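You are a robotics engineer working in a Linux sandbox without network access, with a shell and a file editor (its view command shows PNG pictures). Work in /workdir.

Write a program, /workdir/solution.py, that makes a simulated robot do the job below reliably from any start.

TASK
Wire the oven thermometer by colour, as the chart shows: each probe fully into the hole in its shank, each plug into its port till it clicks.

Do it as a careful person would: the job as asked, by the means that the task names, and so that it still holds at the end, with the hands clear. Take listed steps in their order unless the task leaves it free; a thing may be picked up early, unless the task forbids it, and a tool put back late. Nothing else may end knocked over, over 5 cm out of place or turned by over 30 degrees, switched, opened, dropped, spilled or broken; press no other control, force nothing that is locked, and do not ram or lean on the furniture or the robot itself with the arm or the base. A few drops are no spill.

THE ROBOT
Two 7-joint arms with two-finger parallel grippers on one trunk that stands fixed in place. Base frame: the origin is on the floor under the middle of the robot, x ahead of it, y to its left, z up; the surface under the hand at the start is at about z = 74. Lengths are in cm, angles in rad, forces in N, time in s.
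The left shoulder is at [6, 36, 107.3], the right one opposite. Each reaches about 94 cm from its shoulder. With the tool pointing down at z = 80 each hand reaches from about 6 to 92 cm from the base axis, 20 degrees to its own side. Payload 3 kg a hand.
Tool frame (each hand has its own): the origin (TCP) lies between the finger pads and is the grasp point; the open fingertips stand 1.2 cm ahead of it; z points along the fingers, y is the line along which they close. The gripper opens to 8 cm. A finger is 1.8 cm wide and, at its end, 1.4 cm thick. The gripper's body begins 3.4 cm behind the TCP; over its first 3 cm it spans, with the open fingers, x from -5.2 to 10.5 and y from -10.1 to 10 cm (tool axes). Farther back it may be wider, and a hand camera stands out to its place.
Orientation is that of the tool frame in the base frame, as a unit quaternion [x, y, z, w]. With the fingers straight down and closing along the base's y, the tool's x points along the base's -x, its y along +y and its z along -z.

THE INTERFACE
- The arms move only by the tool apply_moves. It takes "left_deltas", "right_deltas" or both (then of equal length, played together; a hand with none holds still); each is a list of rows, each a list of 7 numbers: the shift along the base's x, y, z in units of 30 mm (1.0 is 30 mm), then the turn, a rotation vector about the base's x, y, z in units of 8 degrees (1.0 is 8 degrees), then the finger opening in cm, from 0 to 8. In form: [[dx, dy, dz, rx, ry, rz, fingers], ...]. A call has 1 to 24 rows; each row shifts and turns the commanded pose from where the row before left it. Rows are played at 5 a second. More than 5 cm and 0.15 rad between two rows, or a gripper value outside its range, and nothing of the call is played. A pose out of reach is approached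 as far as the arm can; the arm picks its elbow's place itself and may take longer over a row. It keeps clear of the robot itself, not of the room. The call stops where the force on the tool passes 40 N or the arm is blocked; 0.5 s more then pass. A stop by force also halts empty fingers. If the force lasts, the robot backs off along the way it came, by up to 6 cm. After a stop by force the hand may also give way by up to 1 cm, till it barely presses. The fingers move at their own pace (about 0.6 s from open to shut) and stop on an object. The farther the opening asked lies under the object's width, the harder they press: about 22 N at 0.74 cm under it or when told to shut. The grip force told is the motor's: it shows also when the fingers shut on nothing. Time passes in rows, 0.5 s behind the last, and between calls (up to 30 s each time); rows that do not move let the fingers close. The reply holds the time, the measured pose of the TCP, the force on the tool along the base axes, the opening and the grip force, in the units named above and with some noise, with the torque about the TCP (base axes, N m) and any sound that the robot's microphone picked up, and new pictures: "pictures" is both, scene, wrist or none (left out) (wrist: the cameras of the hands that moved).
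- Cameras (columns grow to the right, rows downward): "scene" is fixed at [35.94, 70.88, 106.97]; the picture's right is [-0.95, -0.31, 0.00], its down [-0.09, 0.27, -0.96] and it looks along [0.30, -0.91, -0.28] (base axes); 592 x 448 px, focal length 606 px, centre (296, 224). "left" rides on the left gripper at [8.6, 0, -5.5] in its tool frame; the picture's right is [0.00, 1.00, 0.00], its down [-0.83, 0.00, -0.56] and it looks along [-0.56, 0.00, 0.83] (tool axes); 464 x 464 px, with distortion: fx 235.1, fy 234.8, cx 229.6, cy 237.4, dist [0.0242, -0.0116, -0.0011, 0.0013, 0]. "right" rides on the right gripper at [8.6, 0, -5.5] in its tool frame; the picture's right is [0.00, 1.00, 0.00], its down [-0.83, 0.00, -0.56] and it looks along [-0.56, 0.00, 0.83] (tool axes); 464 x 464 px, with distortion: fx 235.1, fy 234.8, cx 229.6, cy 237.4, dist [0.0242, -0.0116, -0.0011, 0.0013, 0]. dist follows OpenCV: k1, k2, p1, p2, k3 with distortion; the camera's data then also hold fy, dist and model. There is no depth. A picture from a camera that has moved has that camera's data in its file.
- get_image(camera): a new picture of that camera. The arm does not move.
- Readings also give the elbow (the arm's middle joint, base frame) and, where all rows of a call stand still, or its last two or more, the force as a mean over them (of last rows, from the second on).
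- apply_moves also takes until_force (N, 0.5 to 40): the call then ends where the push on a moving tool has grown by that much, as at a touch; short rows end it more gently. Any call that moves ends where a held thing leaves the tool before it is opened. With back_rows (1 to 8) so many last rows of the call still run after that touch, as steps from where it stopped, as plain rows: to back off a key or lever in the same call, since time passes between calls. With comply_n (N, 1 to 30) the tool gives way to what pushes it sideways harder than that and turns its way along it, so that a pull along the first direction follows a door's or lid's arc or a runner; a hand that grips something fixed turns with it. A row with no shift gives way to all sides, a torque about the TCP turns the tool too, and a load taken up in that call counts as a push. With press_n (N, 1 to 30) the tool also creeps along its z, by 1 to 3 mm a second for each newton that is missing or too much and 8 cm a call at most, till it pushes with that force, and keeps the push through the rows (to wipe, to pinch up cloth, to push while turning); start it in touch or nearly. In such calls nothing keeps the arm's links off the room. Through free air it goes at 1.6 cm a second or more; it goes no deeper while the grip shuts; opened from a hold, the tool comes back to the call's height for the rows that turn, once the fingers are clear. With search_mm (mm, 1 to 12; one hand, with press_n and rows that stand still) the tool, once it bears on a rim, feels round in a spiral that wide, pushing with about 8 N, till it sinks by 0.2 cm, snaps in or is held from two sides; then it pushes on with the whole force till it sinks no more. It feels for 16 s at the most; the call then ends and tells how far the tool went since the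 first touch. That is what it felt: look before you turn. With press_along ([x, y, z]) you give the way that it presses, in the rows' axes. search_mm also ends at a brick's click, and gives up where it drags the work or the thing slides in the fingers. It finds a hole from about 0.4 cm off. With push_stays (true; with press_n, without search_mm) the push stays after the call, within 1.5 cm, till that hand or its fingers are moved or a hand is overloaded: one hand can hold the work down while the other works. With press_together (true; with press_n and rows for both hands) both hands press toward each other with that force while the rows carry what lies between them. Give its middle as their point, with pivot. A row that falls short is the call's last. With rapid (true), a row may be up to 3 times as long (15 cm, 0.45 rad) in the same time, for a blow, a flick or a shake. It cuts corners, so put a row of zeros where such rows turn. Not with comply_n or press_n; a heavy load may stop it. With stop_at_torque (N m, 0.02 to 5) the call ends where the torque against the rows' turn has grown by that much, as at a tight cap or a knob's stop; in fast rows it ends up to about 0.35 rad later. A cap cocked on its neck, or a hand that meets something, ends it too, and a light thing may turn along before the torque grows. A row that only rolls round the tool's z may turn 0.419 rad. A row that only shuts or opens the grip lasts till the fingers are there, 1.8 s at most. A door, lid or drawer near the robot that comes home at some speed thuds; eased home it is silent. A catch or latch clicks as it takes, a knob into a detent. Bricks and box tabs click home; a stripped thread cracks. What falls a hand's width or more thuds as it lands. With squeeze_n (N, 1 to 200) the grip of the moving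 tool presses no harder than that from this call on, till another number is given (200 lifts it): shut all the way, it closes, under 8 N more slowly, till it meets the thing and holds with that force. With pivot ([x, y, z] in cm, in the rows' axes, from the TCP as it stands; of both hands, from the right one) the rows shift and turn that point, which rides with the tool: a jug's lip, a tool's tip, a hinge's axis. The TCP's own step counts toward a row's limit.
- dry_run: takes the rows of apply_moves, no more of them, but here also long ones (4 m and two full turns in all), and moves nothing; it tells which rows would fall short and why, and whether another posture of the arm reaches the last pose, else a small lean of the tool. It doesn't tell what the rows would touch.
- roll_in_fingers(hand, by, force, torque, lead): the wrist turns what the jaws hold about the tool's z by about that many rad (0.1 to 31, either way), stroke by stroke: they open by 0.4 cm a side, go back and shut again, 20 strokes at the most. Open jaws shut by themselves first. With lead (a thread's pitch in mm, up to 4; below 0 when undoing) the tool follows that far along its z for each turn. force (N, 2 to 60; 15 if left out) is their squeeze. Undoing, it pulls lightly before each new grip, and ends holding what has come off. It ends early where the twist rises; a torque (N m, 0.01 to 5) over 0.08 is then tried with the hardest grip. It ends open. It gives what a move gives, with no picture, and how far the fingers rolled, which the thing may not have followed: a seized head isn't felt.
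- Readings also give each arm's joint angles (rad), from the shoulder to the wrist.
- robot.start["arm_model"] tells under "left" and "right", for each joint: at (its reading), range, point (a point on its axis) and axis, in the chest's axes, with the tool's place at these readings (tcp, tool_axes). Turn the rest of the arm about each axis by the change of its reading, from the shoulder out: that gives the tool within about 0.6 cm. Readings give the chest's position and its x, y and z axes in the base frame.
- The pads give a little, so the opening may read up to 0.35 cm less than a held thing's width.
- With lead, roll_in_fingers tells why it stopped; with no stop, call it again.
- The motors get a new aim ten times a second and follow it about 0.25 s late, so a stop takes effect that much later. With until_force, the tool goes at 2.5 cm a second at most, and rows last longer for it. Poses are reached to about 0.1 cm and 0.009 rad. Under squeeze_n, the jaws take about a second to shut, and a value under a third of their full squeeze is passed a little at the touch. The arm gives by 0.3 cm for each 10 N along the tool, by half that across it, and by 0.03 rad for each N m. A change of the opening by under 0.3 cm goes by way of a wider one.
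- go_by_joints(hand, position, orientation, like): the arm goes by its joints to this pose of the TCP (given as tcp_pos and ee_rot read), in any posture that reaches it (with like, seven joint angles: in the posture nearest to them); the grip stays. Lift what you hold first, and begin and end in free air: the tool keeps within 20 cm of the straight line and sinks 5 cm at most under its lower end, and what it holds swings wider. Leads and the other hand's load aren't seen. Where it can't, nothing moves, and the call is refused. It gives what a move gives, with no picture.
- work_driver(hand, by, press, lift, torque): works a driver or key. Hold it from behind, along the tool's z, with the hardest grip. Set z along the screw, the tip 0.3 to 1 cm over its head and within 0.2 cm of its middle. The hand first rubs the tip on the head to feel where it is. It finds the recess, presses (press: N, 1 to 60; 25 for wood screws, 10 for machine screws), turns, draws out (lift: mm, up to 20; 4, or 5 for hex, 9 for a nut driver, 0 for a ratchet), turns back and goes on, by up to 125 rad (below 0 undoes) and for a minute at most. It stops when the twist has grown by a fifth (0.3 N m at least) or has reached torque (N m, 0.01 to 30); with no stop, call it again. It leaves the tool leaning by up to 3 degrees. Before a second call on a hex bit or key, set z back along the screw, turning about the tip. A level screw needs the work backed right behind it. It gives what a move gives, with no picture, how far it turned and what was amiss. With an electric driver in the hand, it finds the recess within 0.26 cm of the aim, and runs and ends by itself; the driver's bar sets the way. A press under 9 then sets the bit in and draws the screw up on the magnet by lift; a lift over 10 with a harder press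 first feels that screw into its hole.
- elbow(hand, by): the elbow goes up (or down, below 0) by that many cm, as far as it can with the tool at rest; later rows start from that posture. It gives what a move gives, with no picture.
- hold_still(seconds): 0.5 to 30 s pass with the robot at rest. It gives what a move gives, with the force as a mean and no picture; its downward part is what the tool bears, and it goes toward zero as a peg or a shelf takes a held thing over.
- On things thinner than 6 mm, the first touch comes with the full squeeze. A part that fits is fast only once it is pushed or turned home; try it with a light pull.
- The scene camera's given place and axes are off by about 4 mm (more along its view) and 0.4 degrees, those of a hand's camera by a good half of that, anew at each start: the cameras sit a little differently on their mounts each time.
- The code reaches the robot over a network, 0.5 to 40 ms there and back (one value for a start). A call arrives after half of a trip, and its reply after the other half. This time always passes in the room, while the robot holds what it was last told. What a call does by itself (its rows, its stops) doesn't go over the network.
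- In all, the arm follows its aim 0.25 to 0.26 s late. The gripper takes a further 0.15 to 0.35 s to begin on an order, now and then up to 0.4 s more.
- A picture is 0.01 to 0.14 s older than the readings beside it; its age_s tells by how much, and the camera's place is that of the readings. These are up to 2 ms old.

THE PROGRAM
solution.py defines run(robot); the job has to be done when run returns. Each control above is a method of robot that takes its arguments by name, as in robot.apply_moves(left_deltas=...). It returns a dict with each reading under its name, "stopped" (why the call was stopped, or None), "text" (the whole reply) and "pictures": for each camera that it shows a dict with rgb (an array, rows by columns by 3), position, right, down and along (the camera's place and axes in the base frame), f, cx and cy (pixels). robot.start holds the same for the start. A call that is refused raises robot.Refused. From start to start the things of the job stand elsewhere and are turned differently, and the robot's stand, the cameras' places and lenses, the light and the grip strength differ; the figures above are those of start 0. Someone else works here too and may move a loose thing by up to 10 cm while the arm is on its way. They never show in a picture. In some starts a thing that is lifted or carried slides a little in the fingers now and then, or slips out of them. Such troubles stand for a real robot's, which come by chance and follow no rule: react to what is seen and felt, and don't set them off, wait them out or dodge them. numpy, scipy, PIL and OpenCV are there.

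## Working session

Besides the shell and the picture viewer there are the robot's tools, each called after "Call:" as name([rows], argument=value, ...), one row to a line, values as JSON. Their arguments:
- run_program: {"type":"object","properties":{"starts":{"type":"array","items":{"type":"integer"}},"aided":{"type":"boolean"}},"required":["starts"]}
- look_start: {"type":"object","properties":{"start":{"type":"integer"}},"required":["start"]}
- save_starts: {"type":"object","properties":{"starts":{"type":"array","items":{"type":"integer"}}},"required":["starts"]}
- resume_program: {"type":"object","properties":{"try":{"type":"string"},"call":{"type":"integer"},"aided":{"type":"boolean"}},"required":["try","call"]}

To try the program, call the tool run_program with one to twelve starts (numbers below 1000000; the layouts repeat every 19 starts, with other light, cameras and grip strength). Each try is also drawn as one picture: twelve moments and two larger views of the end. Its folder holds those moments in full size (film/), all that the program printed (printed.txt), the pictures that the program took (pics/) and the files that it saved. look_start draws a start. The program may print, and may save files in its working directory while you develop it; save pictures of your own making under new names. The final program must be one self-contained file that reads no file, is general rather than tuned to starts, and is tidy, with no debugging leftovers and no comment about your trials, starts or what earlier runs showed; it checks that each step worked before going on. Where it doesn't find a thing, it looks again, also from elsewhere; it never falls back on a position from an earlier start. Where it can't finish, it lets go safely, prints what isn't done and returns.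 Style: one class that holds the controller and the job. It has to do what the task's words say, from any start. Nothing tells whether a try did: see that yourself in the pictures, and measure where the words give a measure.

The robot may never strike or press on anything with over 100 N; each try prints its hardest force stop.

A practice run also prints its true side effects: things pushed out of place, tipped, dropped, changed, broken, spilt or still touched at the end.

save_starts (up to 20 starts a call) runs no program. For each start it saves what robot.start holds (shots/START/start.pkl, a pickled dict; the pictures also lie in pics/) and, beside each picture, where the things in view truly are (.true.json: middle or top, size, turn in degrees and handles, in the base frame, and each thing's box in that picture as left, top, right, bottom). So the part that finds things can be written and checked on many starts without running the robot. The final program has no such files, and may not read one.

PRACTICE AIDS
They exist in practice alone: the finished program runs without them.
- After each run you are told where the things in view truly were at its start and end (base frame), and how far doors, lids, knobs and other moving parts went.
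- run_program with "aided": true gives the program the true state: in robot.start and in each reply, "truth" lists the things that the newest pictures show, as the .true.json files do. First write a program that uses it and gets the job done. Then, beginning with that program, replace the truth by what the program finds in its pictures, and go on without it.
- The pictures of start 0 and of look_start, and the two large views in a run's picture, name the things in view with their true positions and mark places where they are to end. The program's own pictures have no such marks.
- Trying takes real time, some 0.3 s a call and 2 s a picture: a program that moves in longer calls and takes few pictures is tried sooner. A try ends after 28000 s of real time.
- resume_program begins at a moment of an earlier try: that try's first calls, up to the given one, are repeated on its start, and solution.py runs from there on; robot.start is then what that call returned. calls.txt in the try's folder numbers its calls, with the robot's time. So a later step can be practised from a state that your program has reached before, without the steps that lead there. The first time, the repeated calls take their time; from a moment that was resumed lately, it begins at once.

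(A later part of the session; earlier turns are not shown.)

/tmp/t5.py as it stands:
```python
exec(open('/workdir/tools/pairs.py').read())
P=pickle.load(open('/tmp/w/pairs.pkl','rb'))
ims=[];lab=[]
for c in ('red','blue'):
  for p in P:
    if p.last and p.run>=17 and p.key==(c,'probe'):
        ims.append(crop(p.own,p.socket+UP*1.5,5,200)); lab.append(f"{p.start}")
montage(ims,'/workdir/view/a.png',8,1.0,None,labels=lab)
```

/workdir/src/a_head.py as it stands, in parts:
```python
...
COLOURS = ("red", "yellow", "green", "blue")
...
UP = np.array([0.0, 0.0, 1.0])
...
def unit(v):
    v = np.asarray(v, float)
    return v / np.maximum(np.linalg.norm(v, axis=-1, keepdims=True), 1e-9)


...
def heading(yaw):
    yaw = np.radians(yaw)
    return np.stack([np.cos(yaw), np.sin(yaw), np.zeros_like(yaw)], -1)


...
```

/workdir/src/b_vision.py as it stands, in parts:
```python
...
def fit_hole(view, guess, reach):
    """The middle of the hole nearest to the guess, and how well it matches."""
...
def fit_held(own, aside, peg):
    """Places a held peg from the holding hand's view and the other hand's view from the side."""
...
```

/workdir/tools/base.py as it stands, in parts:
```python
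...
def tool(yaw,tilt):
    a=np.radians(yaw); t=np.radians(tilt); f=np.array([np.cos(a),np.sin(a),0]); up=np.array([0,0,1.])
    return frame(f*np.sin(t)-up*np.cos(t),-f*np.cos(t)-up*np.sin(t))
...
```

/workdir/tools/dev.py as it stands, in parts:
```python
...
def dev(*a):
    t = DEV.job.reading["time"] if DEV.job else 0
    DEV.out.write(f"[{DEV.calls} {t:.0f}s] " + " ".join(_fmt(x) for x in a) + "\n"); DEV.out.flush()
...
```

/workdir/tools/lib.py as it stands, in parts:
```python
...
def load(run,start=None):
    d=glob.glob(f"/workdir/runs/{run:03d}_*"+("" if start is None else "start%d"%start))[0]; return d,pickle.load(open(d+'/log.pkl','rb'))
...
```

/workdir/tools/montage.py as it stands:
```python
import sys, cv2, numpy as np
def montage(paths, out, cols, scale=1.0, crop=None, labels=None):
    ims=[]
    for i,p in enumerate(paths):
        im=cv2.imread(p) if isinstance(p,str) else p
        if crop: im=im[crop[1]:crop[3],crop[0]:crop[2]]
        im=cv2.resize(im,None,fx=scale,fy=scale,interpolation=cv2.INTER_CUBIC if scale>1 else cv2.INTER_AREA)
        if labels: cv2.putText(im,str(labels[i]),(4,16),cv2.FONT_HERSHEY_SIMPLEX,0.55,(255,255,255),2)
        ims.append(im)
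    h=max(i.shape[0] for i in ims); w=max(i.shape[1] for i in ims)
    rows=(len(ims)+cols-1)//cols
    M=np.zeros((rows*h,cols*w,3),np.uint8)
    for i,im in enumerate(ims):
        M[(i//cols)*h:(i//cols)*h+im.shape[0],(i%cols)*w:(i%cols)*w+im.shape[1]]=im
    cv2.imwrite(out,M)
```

View /workdir/view/a.png

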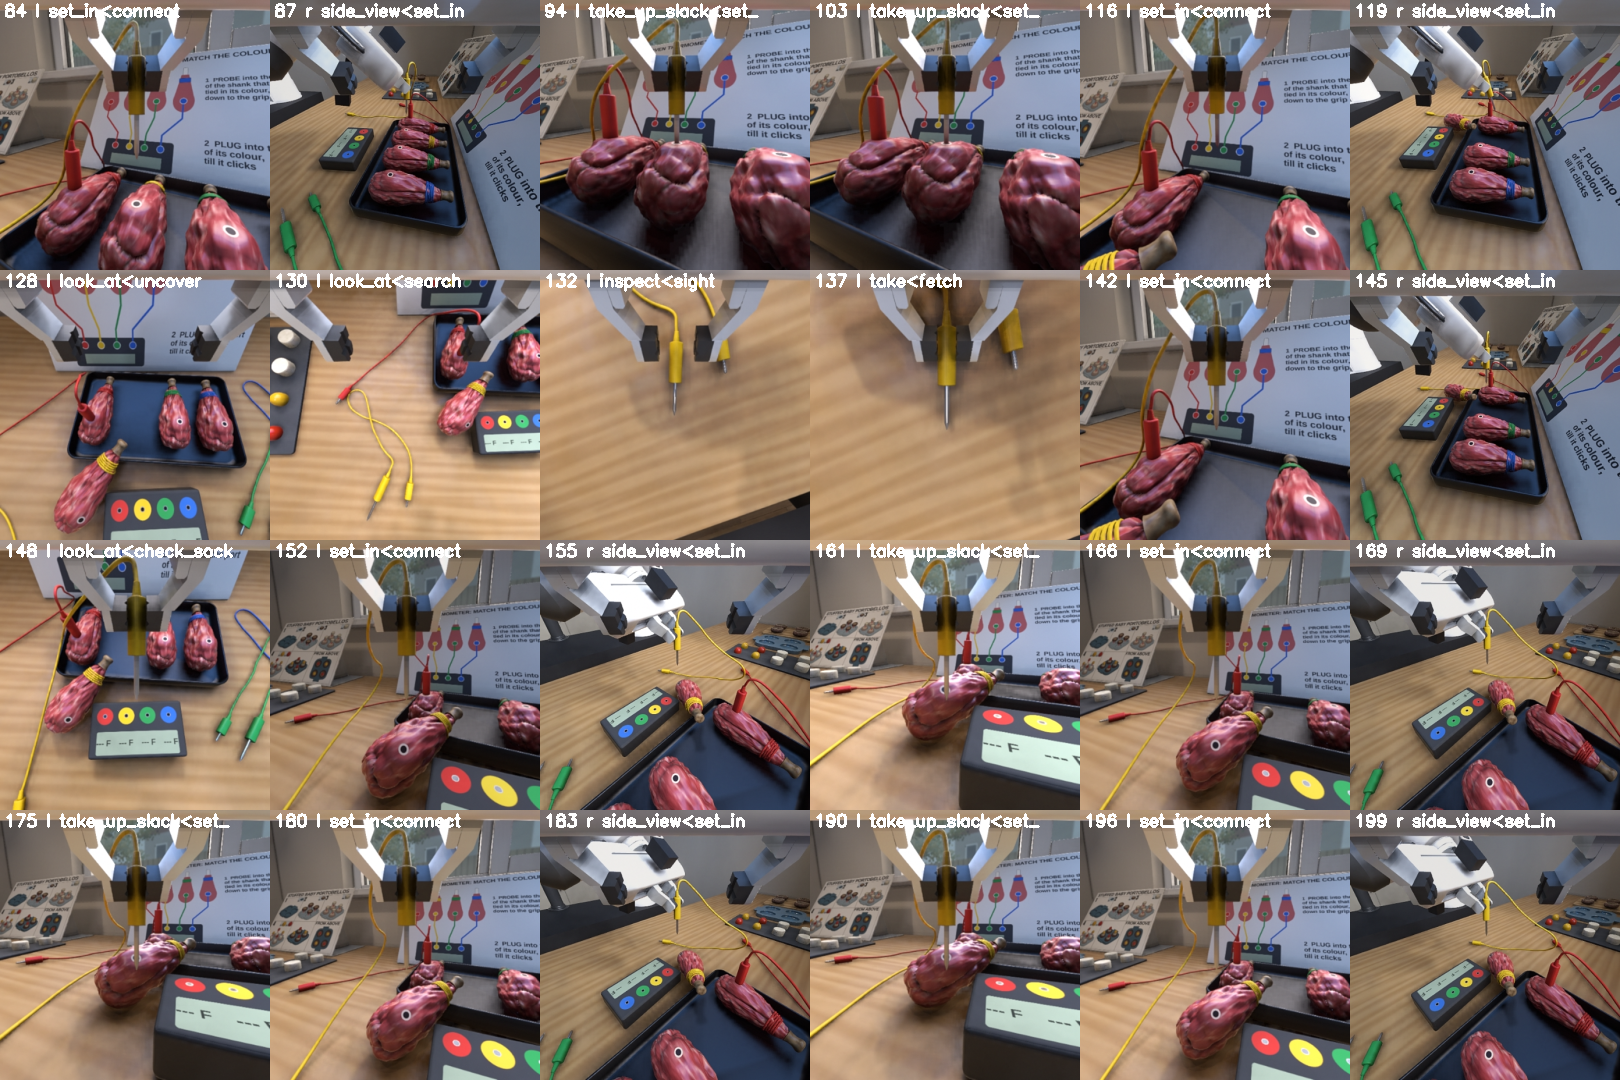

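```bash
cd /workdir && cat > /tmp/w/a.py <<'E'
exec(open('/workdir/tools/replay.py').read())
ims=[];lab=[]
for s,lo,hi in ((252,100,225),(253,80,145)):
    d,L=load(41,s)
    for e in L:
        if lo<=e['call']<=hi and e['cam']=='left' and any(t in e['tag'] for t in ('set_in<','take_up','uncover','check_so')):
            ims.append(cv2.resize(bgr(ev(e))[::-1,::-1],(240,240),interpolation=cv2.INTER_AREA)); lab.append(f"{s} {e['call']} {e['tag'][:9]}")
montage(ims,'/workdir/view/a.png',6,1.0,None,labels=lab)
E
python /tmp/w/a.py; grep -h "pushed\|searched\|RESULT" runs/041_start248/dev.txt | grep -B4 "yellow plug" | cut -c1-100;  grep -h "pushed\|searched\|RESULT\|met" runs/041_start241/dev.txt | grep -B4 "yellow plug" | cut -c1-100
```

```text
[265 428s] RESULT blue probe True True
[292 478s] pushed [-0.08 -0.  ] 3.49 True [ 0.3 -0.5  0.7]
[295 482s] RESULT green probe True True
[342 574s] searched [ 0.06 -0.04] 1.27 True [-0.7 -0.1 -1.2]
[345 578s] RESULT yellow plug True True
[277 473s] pushed [ 0.02 -0.01] 3.53 True [-0.1 -0.1  0.9]
[280 477s] RESULT green probe True True
[308 521s] met [-0.04  0.04] 0.46 [ 0.8  0.  -1.8]
[309 524s] pushed [0.04 0.01] 1.24 True [-0.7  0.1 -1.5]
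[312 528s] RESULT yellow plug True False
```

View /workdir/view/a.png

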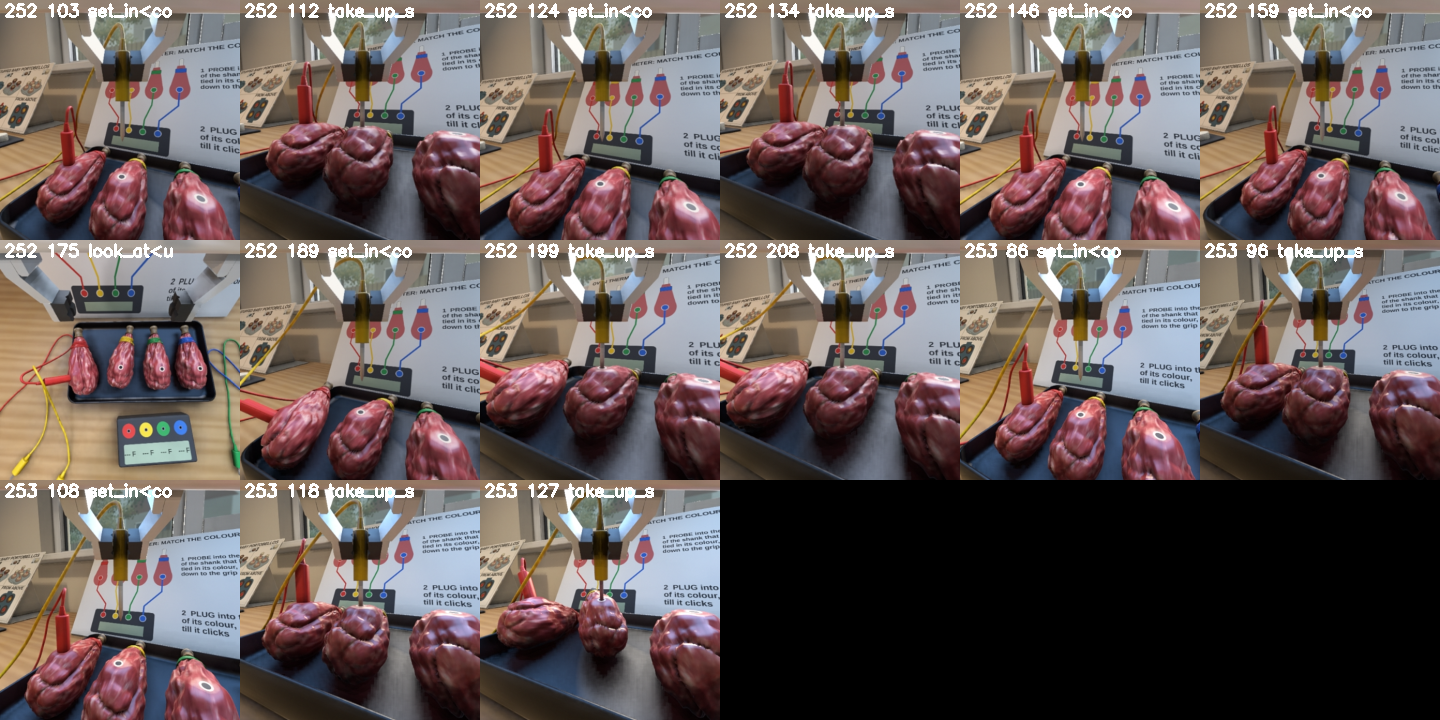

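```bash
cd /workdir && sed -n '/^\[16[0-9] /p;/^\[17[0-5] /p' runs/041_start252/dev.txt | cut -c1-140; sed -n 164,176p runs/041_start252/calls.txt; ls runs/041_start252 runs/041_start252/film | head -40
cat > /tmp/w/d.py <<'E'
import glob,re,numpy as np
R=[]
for d in sorted(glob.glob('/workdir/runs/02[789]_*')+glob.glob('/workdir/runs/03[016]_*')+glob.glob('/workdir/runs/041_*')):
    kind=None;n=0;first=True
    for l in open(d+'/dev.txt'):
        w=l.split()
        if len(w)<4: continue
        v=[float(x) for x in re.findall(r'-?\d+\.?\d*',l.split('] ',1)[-1])]
        if w[2]=='found': col,kind=w[3],w[4]; n=0; slack=False
        if w[2]=='carry': yaw=v[1]
        if w[2]=='watch': W=v
        if w[2]=='slack': slack=True
        if w[2]=='fitheld': F=v
        if w[2]=='socket': S=v
        if w[2]=='aimed': A=v
        if w[2]=='met' and kind=='probe' and not slack and 'start244' not in d:
            R.append((d[14:],col,n,yaw,v[0],v[1],v[2],A[0],A[1],W[1],F[0] if F else 0,F[2] if F else 0,S[0])); n+=1
import pickle; pickle.dump(R,open('/tmp/w/met.pkl','wb'))
a=np.array([r[2:] for r in R],float); col=np.array([r[1] for r in R]); miss=a[:,4]<0.9
for n in range(4): m=a[:,0]==n; print('attempt',n,m.sum(),miss[m].mean().round(2))
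for c in ('red','yellow','green','blue'):
    m=(col==c); print(c,m.sum(),miss[m].mean().round(2),'miss offs mean',a[m&miss,2:4].mean(0).round(3),'sd',a[m&miss,2:4].std(0).round(3),'| aimed miss',a[m&miss,5:7].mean(0).round(3),a[m&miss,5:7].std(0).round(3),'ok',a[m&~miss,5:7].mean(0).round(3),a[m&~miss,5:7].std(0).round(3))
r=np.hypot(a[:,5],a[:,6])
for lo,hi in ((0,.03),(.03,.06),(.06,.1),(.1,1)): m=(r>=lo)&(r<hi); print('aim err',lo,hi,m.sum(),miss[m].mean().round(2))
print(np.sort(a[miss,4]).round(2))
E
python /tmp/w/d.py
```

```text
[160 255s] watch 29 78 4.47
[163 263s] fitheld (0.50 0.49 -7.10 [ 0.9  -0.14  0.  ] )
[163 263s] held 0.50 37.48 2.97 1.11
[163 263s] trace 0.17 [-3.5 -3.4 -2.7 -2.7 -3.5 -3.5]
[163 263s] socket 0.82 [0.02 0.01 0.  ]
[165 266s] aimed [0.01 0.01 0.29]
[166 268s] met [-0.04  0.04] 0.54 [-0.4 -0.1  0.5]
[167 279s] searched [-0.94 -0.26] 4.46 False [-0.2 -0.1  1.6]
[173 293s] RESULT yellow probe False False
[175 298s] uncover yellow ()
164 265.4 s apply_moves
165 266.1 s apply_moves
166 268.4 s apply_moves
167 278.9 s apply_moves
168 281.2 s apply_moves
169 286.6 s apply_moves
170 288.7 s apply_moves
171 290.7 s apply_moves
172 292.1 s apply_moves
173 293.4 s apply_moves
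174 297.1 s apply_moves
175 297.8 s apply_moves
176 300.3 s apply_moves
runs/041_start252:
calls.txt
dev.txt
film
film.png
log.pkl
map_032.jpg
map_090.jpg
map_177.jpg
map_228.jpg
map_270.jpg
map_304.jpg
map_333.jpg
map_366.jpg
map_406.jpg
pics
printed.txt
solution.py

runs/041_start252/film:
00_0s.png
01_28s.png
02_67s.png
03_92s.png
04_138s.png
05_178s.png
06_249s.png
07_313s.png
08_438s.png
09_542s.png
10_711s.png
11_771s.png
attempt 0 324 0.19
attempt 1 63 0.25
attempt 2 15 0.47
attempt 3 7 0.43
red 89 0.1 miss offs mean [ 0.026 -0.031] sd [0.045 0.054] | aimed miss [ 0.03 -0.02] [0.056 0.042] ok [ 0.002 -0.007] [0.043 0.056]
yellow 126 0.37 miss offs mean [-0.006 -0.022] sd [0.055 0.055] | aimed miss [-0.001  0.   ] [0.043 0.046] ok [-0.016 -0.001] [0.046 0.049]
green 100 0.2 miss offs mean [-0.016 -0.012] sd [0.085 0.07 ] | aimed miss [-0.004 -0.022] [0.058 0.057] ok [ 0.003 -0.011] [0.043 0.051]
blue 94 0.15 miss offs mean [0.024 0.016] sd [0.059 0.045] | aimed miss [0.011 0.026] [0.045 0.065] ok [ 0.001 -0.002] [0.049 0.053]
aim err 0 0.03 118 0.18
aim err 0.03 0.06 113 0.25
aim err 0.06 0.1 114 0.23
aim err 0.1 1 64 0.22
[-0.11 -0.11 -0.11 -0.08 -0.05 -0.03 -0.03 -0.    0.01  0.02  0.02  0.02
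  0.02  0.03  0.03  0.03  0.03  0.04  0.04  0.04  0.04  0.04  0.05  0.05
  0.06  0.06  0.06  0.06  0.06  0.08  0.08  0.08  0.08  0.08  0.09  0.09
  0.1   0.1   0.1   0.1   0.1   0.11  0.11  0.11  0.11  0.12  0.12  0.12
  0.12  0.12  0.12  0.13  0.13  0.13  0.13  0.14  0.14  0.14  0.15  0.15
  0.15  0.15  0.15  0.16  0.16  0.16  0.19  0.19  0.19  0.2   0.2   0.2
  0.2   0.21  0.21  0.22  0.22  0.22  0.22  0.23  0.23  0.23  0.24  0.25
  0.25  0.26  0.28  0.28  0.29]
```

```bash
cd /workdir && grep -h "fitheld" runs/029_*/dev.txt | head -5 | cut -c1-200; cat tools/lib.py | head -40; python - <<'E'
import pickle,glob
L=pickle.load(open(sorted(glob.glob('/workdir/runs/029_*'))[0]+'/log.pkl','rb'))
for e in L:
    if 'side_view' in e['tag']:
        for t in e['truth']:
            if 'probe' in t['name'] or 'shank' in t['name']: print(t)
        break
E
```

```text
[48 92s] fitheld (0.63 0.49 0.85 [-0.09  0.13 -0.02] err[ 0.01  0.07 -0.03] tilt1 yaw91.0)
[89 164s] fitheld (0.55 0.43 1.93 [-0.16  0.08  0.11] err[-0.03  0.02  0.1 ] tilt1 yaw112.0)
[137 254s] fitheld (0.61 0.21 0.19 [-0.06 -0.03  0.1 ] err[-0.    0.05  0.03] tilt1 yaw80.0)
[169 310s] fitheld (0.65 0.48 0.14 [ 0.01 -0.11  0.14] err[ 0.02 -0.01  0.11] tilt1 yaw94.0)
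[217 401s] fitheld (0.61 0.45 -1.08 [-0.24  0.06  0.04] err[-0.01  0.08  0.02] tilt2 yaw-131.0)
import sys,os,pickle,json,glob,time
import numpy as np, cv2
np.set_printoptions(precision=2,suppress=True,linewidth=200)
exec('\n'.join(open(f).read() for f in sorted(glob.glob('/workdir/src/[a-c]_*.py'))))
sys.path.insert(0,'/workdir/tools')
from montage import montage
def vw(pic,read,h,mount=np.zeros(6)):
    return make_view(pic,np.array(read[h+'_tcp_pos']),Rotation.from_quat(read[h+'_ee_rot']).as_matrix(),read[h+'_grip_width'],mount)
def start_views(n):
    S=pickle.load(open(f'/workdir/shots/{n}/start.pkl','rb')); T={}
    for f in glob.glob(f'/workdir/shots/{n}/pics/*.true.json'):
        for t in json.load(open(f))['things']: T[t['name']]=t
    return {h:vw(S['pictures'][h],S,h) for h in HANDS},T
def draw_peg(im,view,peg,col=(255,255,255),s=1):
    a,b,c=[tuple(np.round(project(view,peg.shoulder+peg.way*k)*s).astype(int)) for k in (METAL[peg.kind],0,-GRIP[peg.kind])]
    cv2.line(im,a,b,(255,0,255),1); cv2.line(im,b,c,col,1); cv2.putText(im,f'{peg.kind[:2]}{peg.rating:.2f}',(c[0]+4,c[1]),0,.4,col,1)
def bgr(view): return np.ascontiguousarray(view.rgb[...,::-1].astype(np.uint8))
def dev(*a): print(*a)
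def load(run,start=None):
    d=glob.glob(f"/workdir/runs/{run:03d}_*"+("" if start is None else "start%d"%start))[0]; return d,pickle.load(open(d+'/log.pkl','rb'))
def ev(e): return vw(e['pic'],e['read'],e['cam'],e['mount'])
def at(L,call): return min(L,key=lambda e:abs(e['call']-call))
def show(items,cols=4,scale=1.0,crop=None):
    E=[]
    for run,start,calls in items:
        d,L=load(run,start); E+=[(start,at(L,c)) for c in calls]
    montage([e['pic']['rgb'][...,::-1].copy() for _,e in E],'/workdir/view/a.png',cols,scale,crop,labels=[f"s{s} {e['call']} {e['tag']}" for s,e in E])
{'name': 'red probe lead', 'centre': [75.2, 25.8, 81.3], 'corners': [[63.9, 38.8, 74.6], [75.8, 16.7, 92.3], [80.5, 22.1, 80.1], [63.9, 38.8, 74.6]], 'top_z': 94.1}
{'name': 'red probe', 'centre': [75.7, 16.7, 88.2], 'size': [1.2, 1.2, 8.6], 'yaw': 91.0, 'tilt': 1, 'foot_top_z': [83.9, 92.5]}
{'name': 'yellow probe lead', 'centre': [78.1, 24.6, 74.2], 'corners': [[68.4, 23.8, 74.6], [86.7, 21.5, 74.2], [87.3, 24.4, 74.2], [66.8, 28.8, 74.6]], 'top_z': 74.6}
{'name': 'yellow probe', 'centre': [64.6, 25.4, 74.6], 'size': [1.2, 1.2, 8.6], 'yaw': 67.0, 'tilt': 90, 'foot_top_z': [74.0, 75.3]}
{'name': 'green probe lead', 'centre': [62.6, 2.4, 75.5], 'corners': [[53.5, -4.8, 74.6], [58.6, -5.8, 74.6], [69.4, 7.0, 75.4], [64.5, 8.9, 77.9]], 'top_z': 78.1}
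{'name': 'green probe', 'centre': [55.5, -8.3, 74.6], 'size': [1.2, 1.2, 8.6], 'yaw': 129.0, 'tilt': 90, 'foot_top_z': [74.0, 75.3]}
{'name': 'blue probe lead', 'centre': [76.3, -16.8, 74.2], 'corners': [[64.1, -19.5, 74.6], [68.7, -22.0, 74.6], [85.6, -14.6, 74.2], [84.3, -12.0, 74.2]], 'top_z': 74.6}
{'name': 'blue probe', 'centre': [64.9, -23.5, 74.6], 'size': [1.2, 1.2, 8.6], 'yaw': 111.0, 'tilt': 90, 'foot_top_z': [74.0, 75.3]}
{'name': 'red-tied lamb shank', 'centre': [79.0, 16.8, 77.2], 'size': [13.5, 5.5, 5.5], 'yaw': -1.0, 'tilt': 0, 'foot_top_z': [74.4, 79.9]}
{'name': 'yellow-tied lamb shank', 'centre': [78.9, 10.0, 77.2], 'size': [13.5, 5.5, 5.5], 'yaw': -1.0, 'tilt': 0, 'foot_top_z': [74.4, 79.9]}
{'name': 'green-tied lamb shank', 'centre': [78.8, 3.2, 77.2], 'size': [13.5, 5.5, 5.5], 'yaw': -1.0, 'tilt': 0, 'foot_top_z': [74.4, 79.9]}
```

```bash
cd /workdir && cat > /tmp/w/e.py <<'E'
exec(open('/workdir/tools/replay.py').read())
R=[]
for d in sorted(glob.glob('/workdir/runs/02[789]_*')+glob.glob('/workdir/runs/031_*')):
    L=pickle.load(open(d+'/log.pkl','rb'))
    lines=[l for l in open(d+'/dev.txt') if l.startswith('[')]
    T={}
    for i,e in enumerate(L):
        for t in e['truth'] or []: T[t['name']]=t
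        if 'watch' in e and e['watch'].kind=='probe':
            own=L[i-1]; c=e['watch'].colour; h=own['cam']
            vo,va=ev(own),ev(e)
            peg=fit_held(vo,va,e['watch'])
            ah=np.cross(vo.tool[:,1],UP); ah=unit(ah*[1,1,0]); lf=np.cross(UP,ah)
            t=T[c+' probe']; sh=T.get(c+'-tied lamb shank')
            if sh is None: continue
            hole=np.array(sh['centre'])-3.1*heading(sh['yaw']); hole[2]=sh['foot_top_z'][1]
            est,q=fit_hole(vo,own['holes'][c],1.2); ea,qa=fit_hole(va,own['holes'][c],1.2)
            met=[l for l in lines if int(l.split()[0][1:])>e['call'] and l.split()[2] in('met','RESULT')][:1]
            if not met or ' met ' not in met[0]: continue
            depth=float(re.findall(r'-?\d+\.?\d*',met[0].split('] ',1)[-1])[2])
            cen=peg.shoulder-peg.way*.7-t['centre']; M=np.column_stack([ah,lf,UP])
            R.append((COLOURS.index(c),depth<.9,*(cen@M),*((peg.way@M)[:2]*57.3),t['tilt'],*((own['holes'][c]-hole)@M),*((est-hole)@M)[:2],q,*((ea-hole)@M)[:2],qa,*((e['watch'].way@M)[:2]*57.3)))
a=np.array(R,float); pickle.dump(a,open('/tmp/w/e.pkl','wb'))
print('cols: centre err(ahead,left,up) | est way(ahead,left) deg, true tilt | known hole err(3) | own hole err(2),q | aside hole err(2),q | prior way')
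for c in range(4):
    for m in (0,1):
        s=(a[:,0]==c)&(a[:,1]==m)
        print(COLOURS[c],'miss' if m else 'ok  ',s.sum(),np.median(a[s,2:],0).round(2)); print('        sd',(1.48*np.median(np.abs(a[s,2:]-np.median(a[s,2:],0)),0)).round(2))
E
python /tmp/w/e.py
```

```text
cols: centre err(ahead,left,up) | est way(ahead,left) deg, true tilt | known hole err(3) | own hole err(2),q | aside hole err(2),q | prior way
red ok   47 [ 0.02 -0.   -0.03 -1.17  0.11  1.    0.   -0.06  0.03  0.   -0.07  0.85  0.03 -0.11  0.7  -0.01  0.03]
        sd [0.06 0.05 0.07 0.7  0.36 0.   0.04 0.04 0.02 0.07 0.04 0.05 0.06 0.07 0.08 0.13 0.21]
red miss 1 [ 0.07  0.05 -0.07 -0.44 -0.25  1.   -0.03 -0.06  0.04 -0.12 -0.03  0.86 -0.02 -0.12  0.66  0.2   0.04]
        sd [0. 0. 0. 0. 0. 0. 0. 0. 0. 0. 0. 0. 0. 0. 0. 0. 0.]
yellow ok   41 [ 0.07  0.01 -0.02 -1.83  0.13  1.   -0.03 -0.08  0.04 -0.03 -0.07  0.86 -0.   -0.1   0.7  -0.02  0.04]
        sd [0.05 0.03 0.05 0.96 0.39 0.   0.05 0.04 0.01 0.04 0.04 0.05 0.04 0.06 0.06 0.16 0.23]
yellow miss 21 [ 0.13  0.01 -0.03 -0.19  0.26  1.   -0.02 -0.08  0.04 -0.04 -0.09  0.86 -0.03 -0.09  0.71  0.01  0.02]
        sd [0.1  0.04 0.03 2.96 0.42 0.   0.03 0.02 0.02 0.04 0.03 0.04 0.02 0.05 0.04 0.26 0.24]
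green ok   44 [ 0.02  0.01  0.03 -0.89  0.04  1.   -0.01 -0.08  0.04 -0.01 -0.07  0.84 -0.   -0.06  0.69 -0.05  0.01]
        sd [0.05 0.04 0.05 1.37 0.42 0.   0.04 0.04 0.01 0.03 0.04 0.07 0.05 0.05 0.12 0.14 0.14]
green miss 16 [-0.01  0.01  0.   -1.43  0.17  1.    0.   -0.11  0.05 -0.01 -0.09  0.85 -0.01 -0.06  0.67 -0.11  0.05]
        sd [0.1  0.03 0.05 1.58 0.49 0.   0.03 0.04 0.01 0.04 0.04 0.05 0.04 0.07 0.14 0.19 0.23]
blue ok   44 [ 0.03  0.01  0.03 -1.39  0.03  1.    0.01 -0.06  0.04 -0.   -0.06  0.85  0.01 -0.03  0.73  0.03  0.01]
        sd [0.05 0.05 0.06 0.69 0.62 0.   0.05 0.05 0.02 0.05 0.04 0.06 0.04 0.04 0.08 0.21 0.17]
blue miss 8 [ 0.02  0.02  0.05 -1.8  -0.3   1.    0.03 -0.06  0.04  0.02 -0.05  0.8   0.01 -0.02  0.75 -0.12 -0.09]
        sd [0.01 0.03 0.06 2.16 0.4  0.   0.04 0.02 0.01 0.03 0.02 0.07 0.06 0.03 0.02 0.13 0.28]
```

```bash
cd /workdir && mkdir -p /tmp/w/src_041 && cp src/* /tmp/w/src_041/ && cp /tmp/w/src_036/* src/ && cat /tmp/w/t5.py | head -60; wc -l src/*; cat tools/build.sh
```

```text
exec(open('/tmp/w/t4.py').read().split("rep('/workdir/src/b_vision.py'")[0])
rep('/workdir/src/b_vision.py',[('''    step = 0.05
    left = unit(np.cross(UP, socket - view.eye))
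    points = socket + np.arange(0.3, height, step)[:, None, None] * UP + np.arange(-18, 19)[:, None] * step * left
    shown = (sample(view, view.tint[colour], points) > CORD_TINT[colour]).astype(np.uint8)
    dev("below", cv2.morphologyEx(shown, cv2.MORPH_OPEN, np.ones((3, 3), np.uint8)).sum() * step ** 2)  # DEV
    return cv2.morphologyEx(shown, cv2.MORPH_OPEN, np.ones((3, 3), np.uint8)).sum() * step ** 2 > 0.12
''','''    step = 0.05
    left = unit(np.cross(UP, socket - view.eye))
    points = socket + np.arange(0.2, height, step)[:, None, None] * UP + np.arange(-1.1, 1.11, step)[:, None] * left
    shown = (sample(view, view.tint[colour], points) > CORD_TINT[colour]).astype(np.uint8)
    area = cv2.morphologyEx(shown, cv2.MORPH_OPEN, np.ones((3, 3), np.uint8)).sum() * step ** 2
    dev("below", area)  # DEV
    return area > 0.08
''')])
rep('/workdir/src/d_job.py',[('''        """Finds the peg, frees it if need be and takes it; gives how it lies in the tool frame, or None."""
        laid, failed = None, False
        for _ in range(7):
''','''        """Finds the peg, frees it if need be and takes it; gives how it lies in the tool frame, or None. A cord that
        still crosses its tail after two moves is twisted with its own, and only has to be clear of the pads."""
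        laid, failed = None, False
        for moves in range(7):
'''),
('''            spots = np.linspace(-GRIP[kind] - 1, 0.45 - self.TAKE_BEHIND[kind], 4)
''','''            spots = np.linspace(0.45 - self.TAKE_BEHIND[kind], -GRIP[kind] - 1, 4)[:4 if moves < 2 else 1]
'''),
('''            depth = -self.tip_offset(hand, held)[2]
            if depth > self.FREE_DEPTH or not cord_below(self.look(hand), held.colour, socket, METAL["probe"] - depth - 0.3):
''','''            depth = -self.tip_offset(hand, held)[2]
            gap = METAL[held.kind] - depth
            if depth > self.FREE_DEPTH or not cord_below(self.look(hand), held.colour, socket, gap - 0.35):
''')])
   82 src/a_head.py
  381 src/b_vision.py
   44 src/c_calib.py
 1084 src/d_job.py
 1591 total
#!/bin/bash
# build.sh dev | final
cd /workdir
if [ "$1" = final ]; then cat src/[a-d]_*.py | grep -v '# DEV$' > solution.py; else cat src/[a-d]_*.py tools/dev.py > solution.py; fi
python3 -m py_compile solution.py && wc -l solution.py
```

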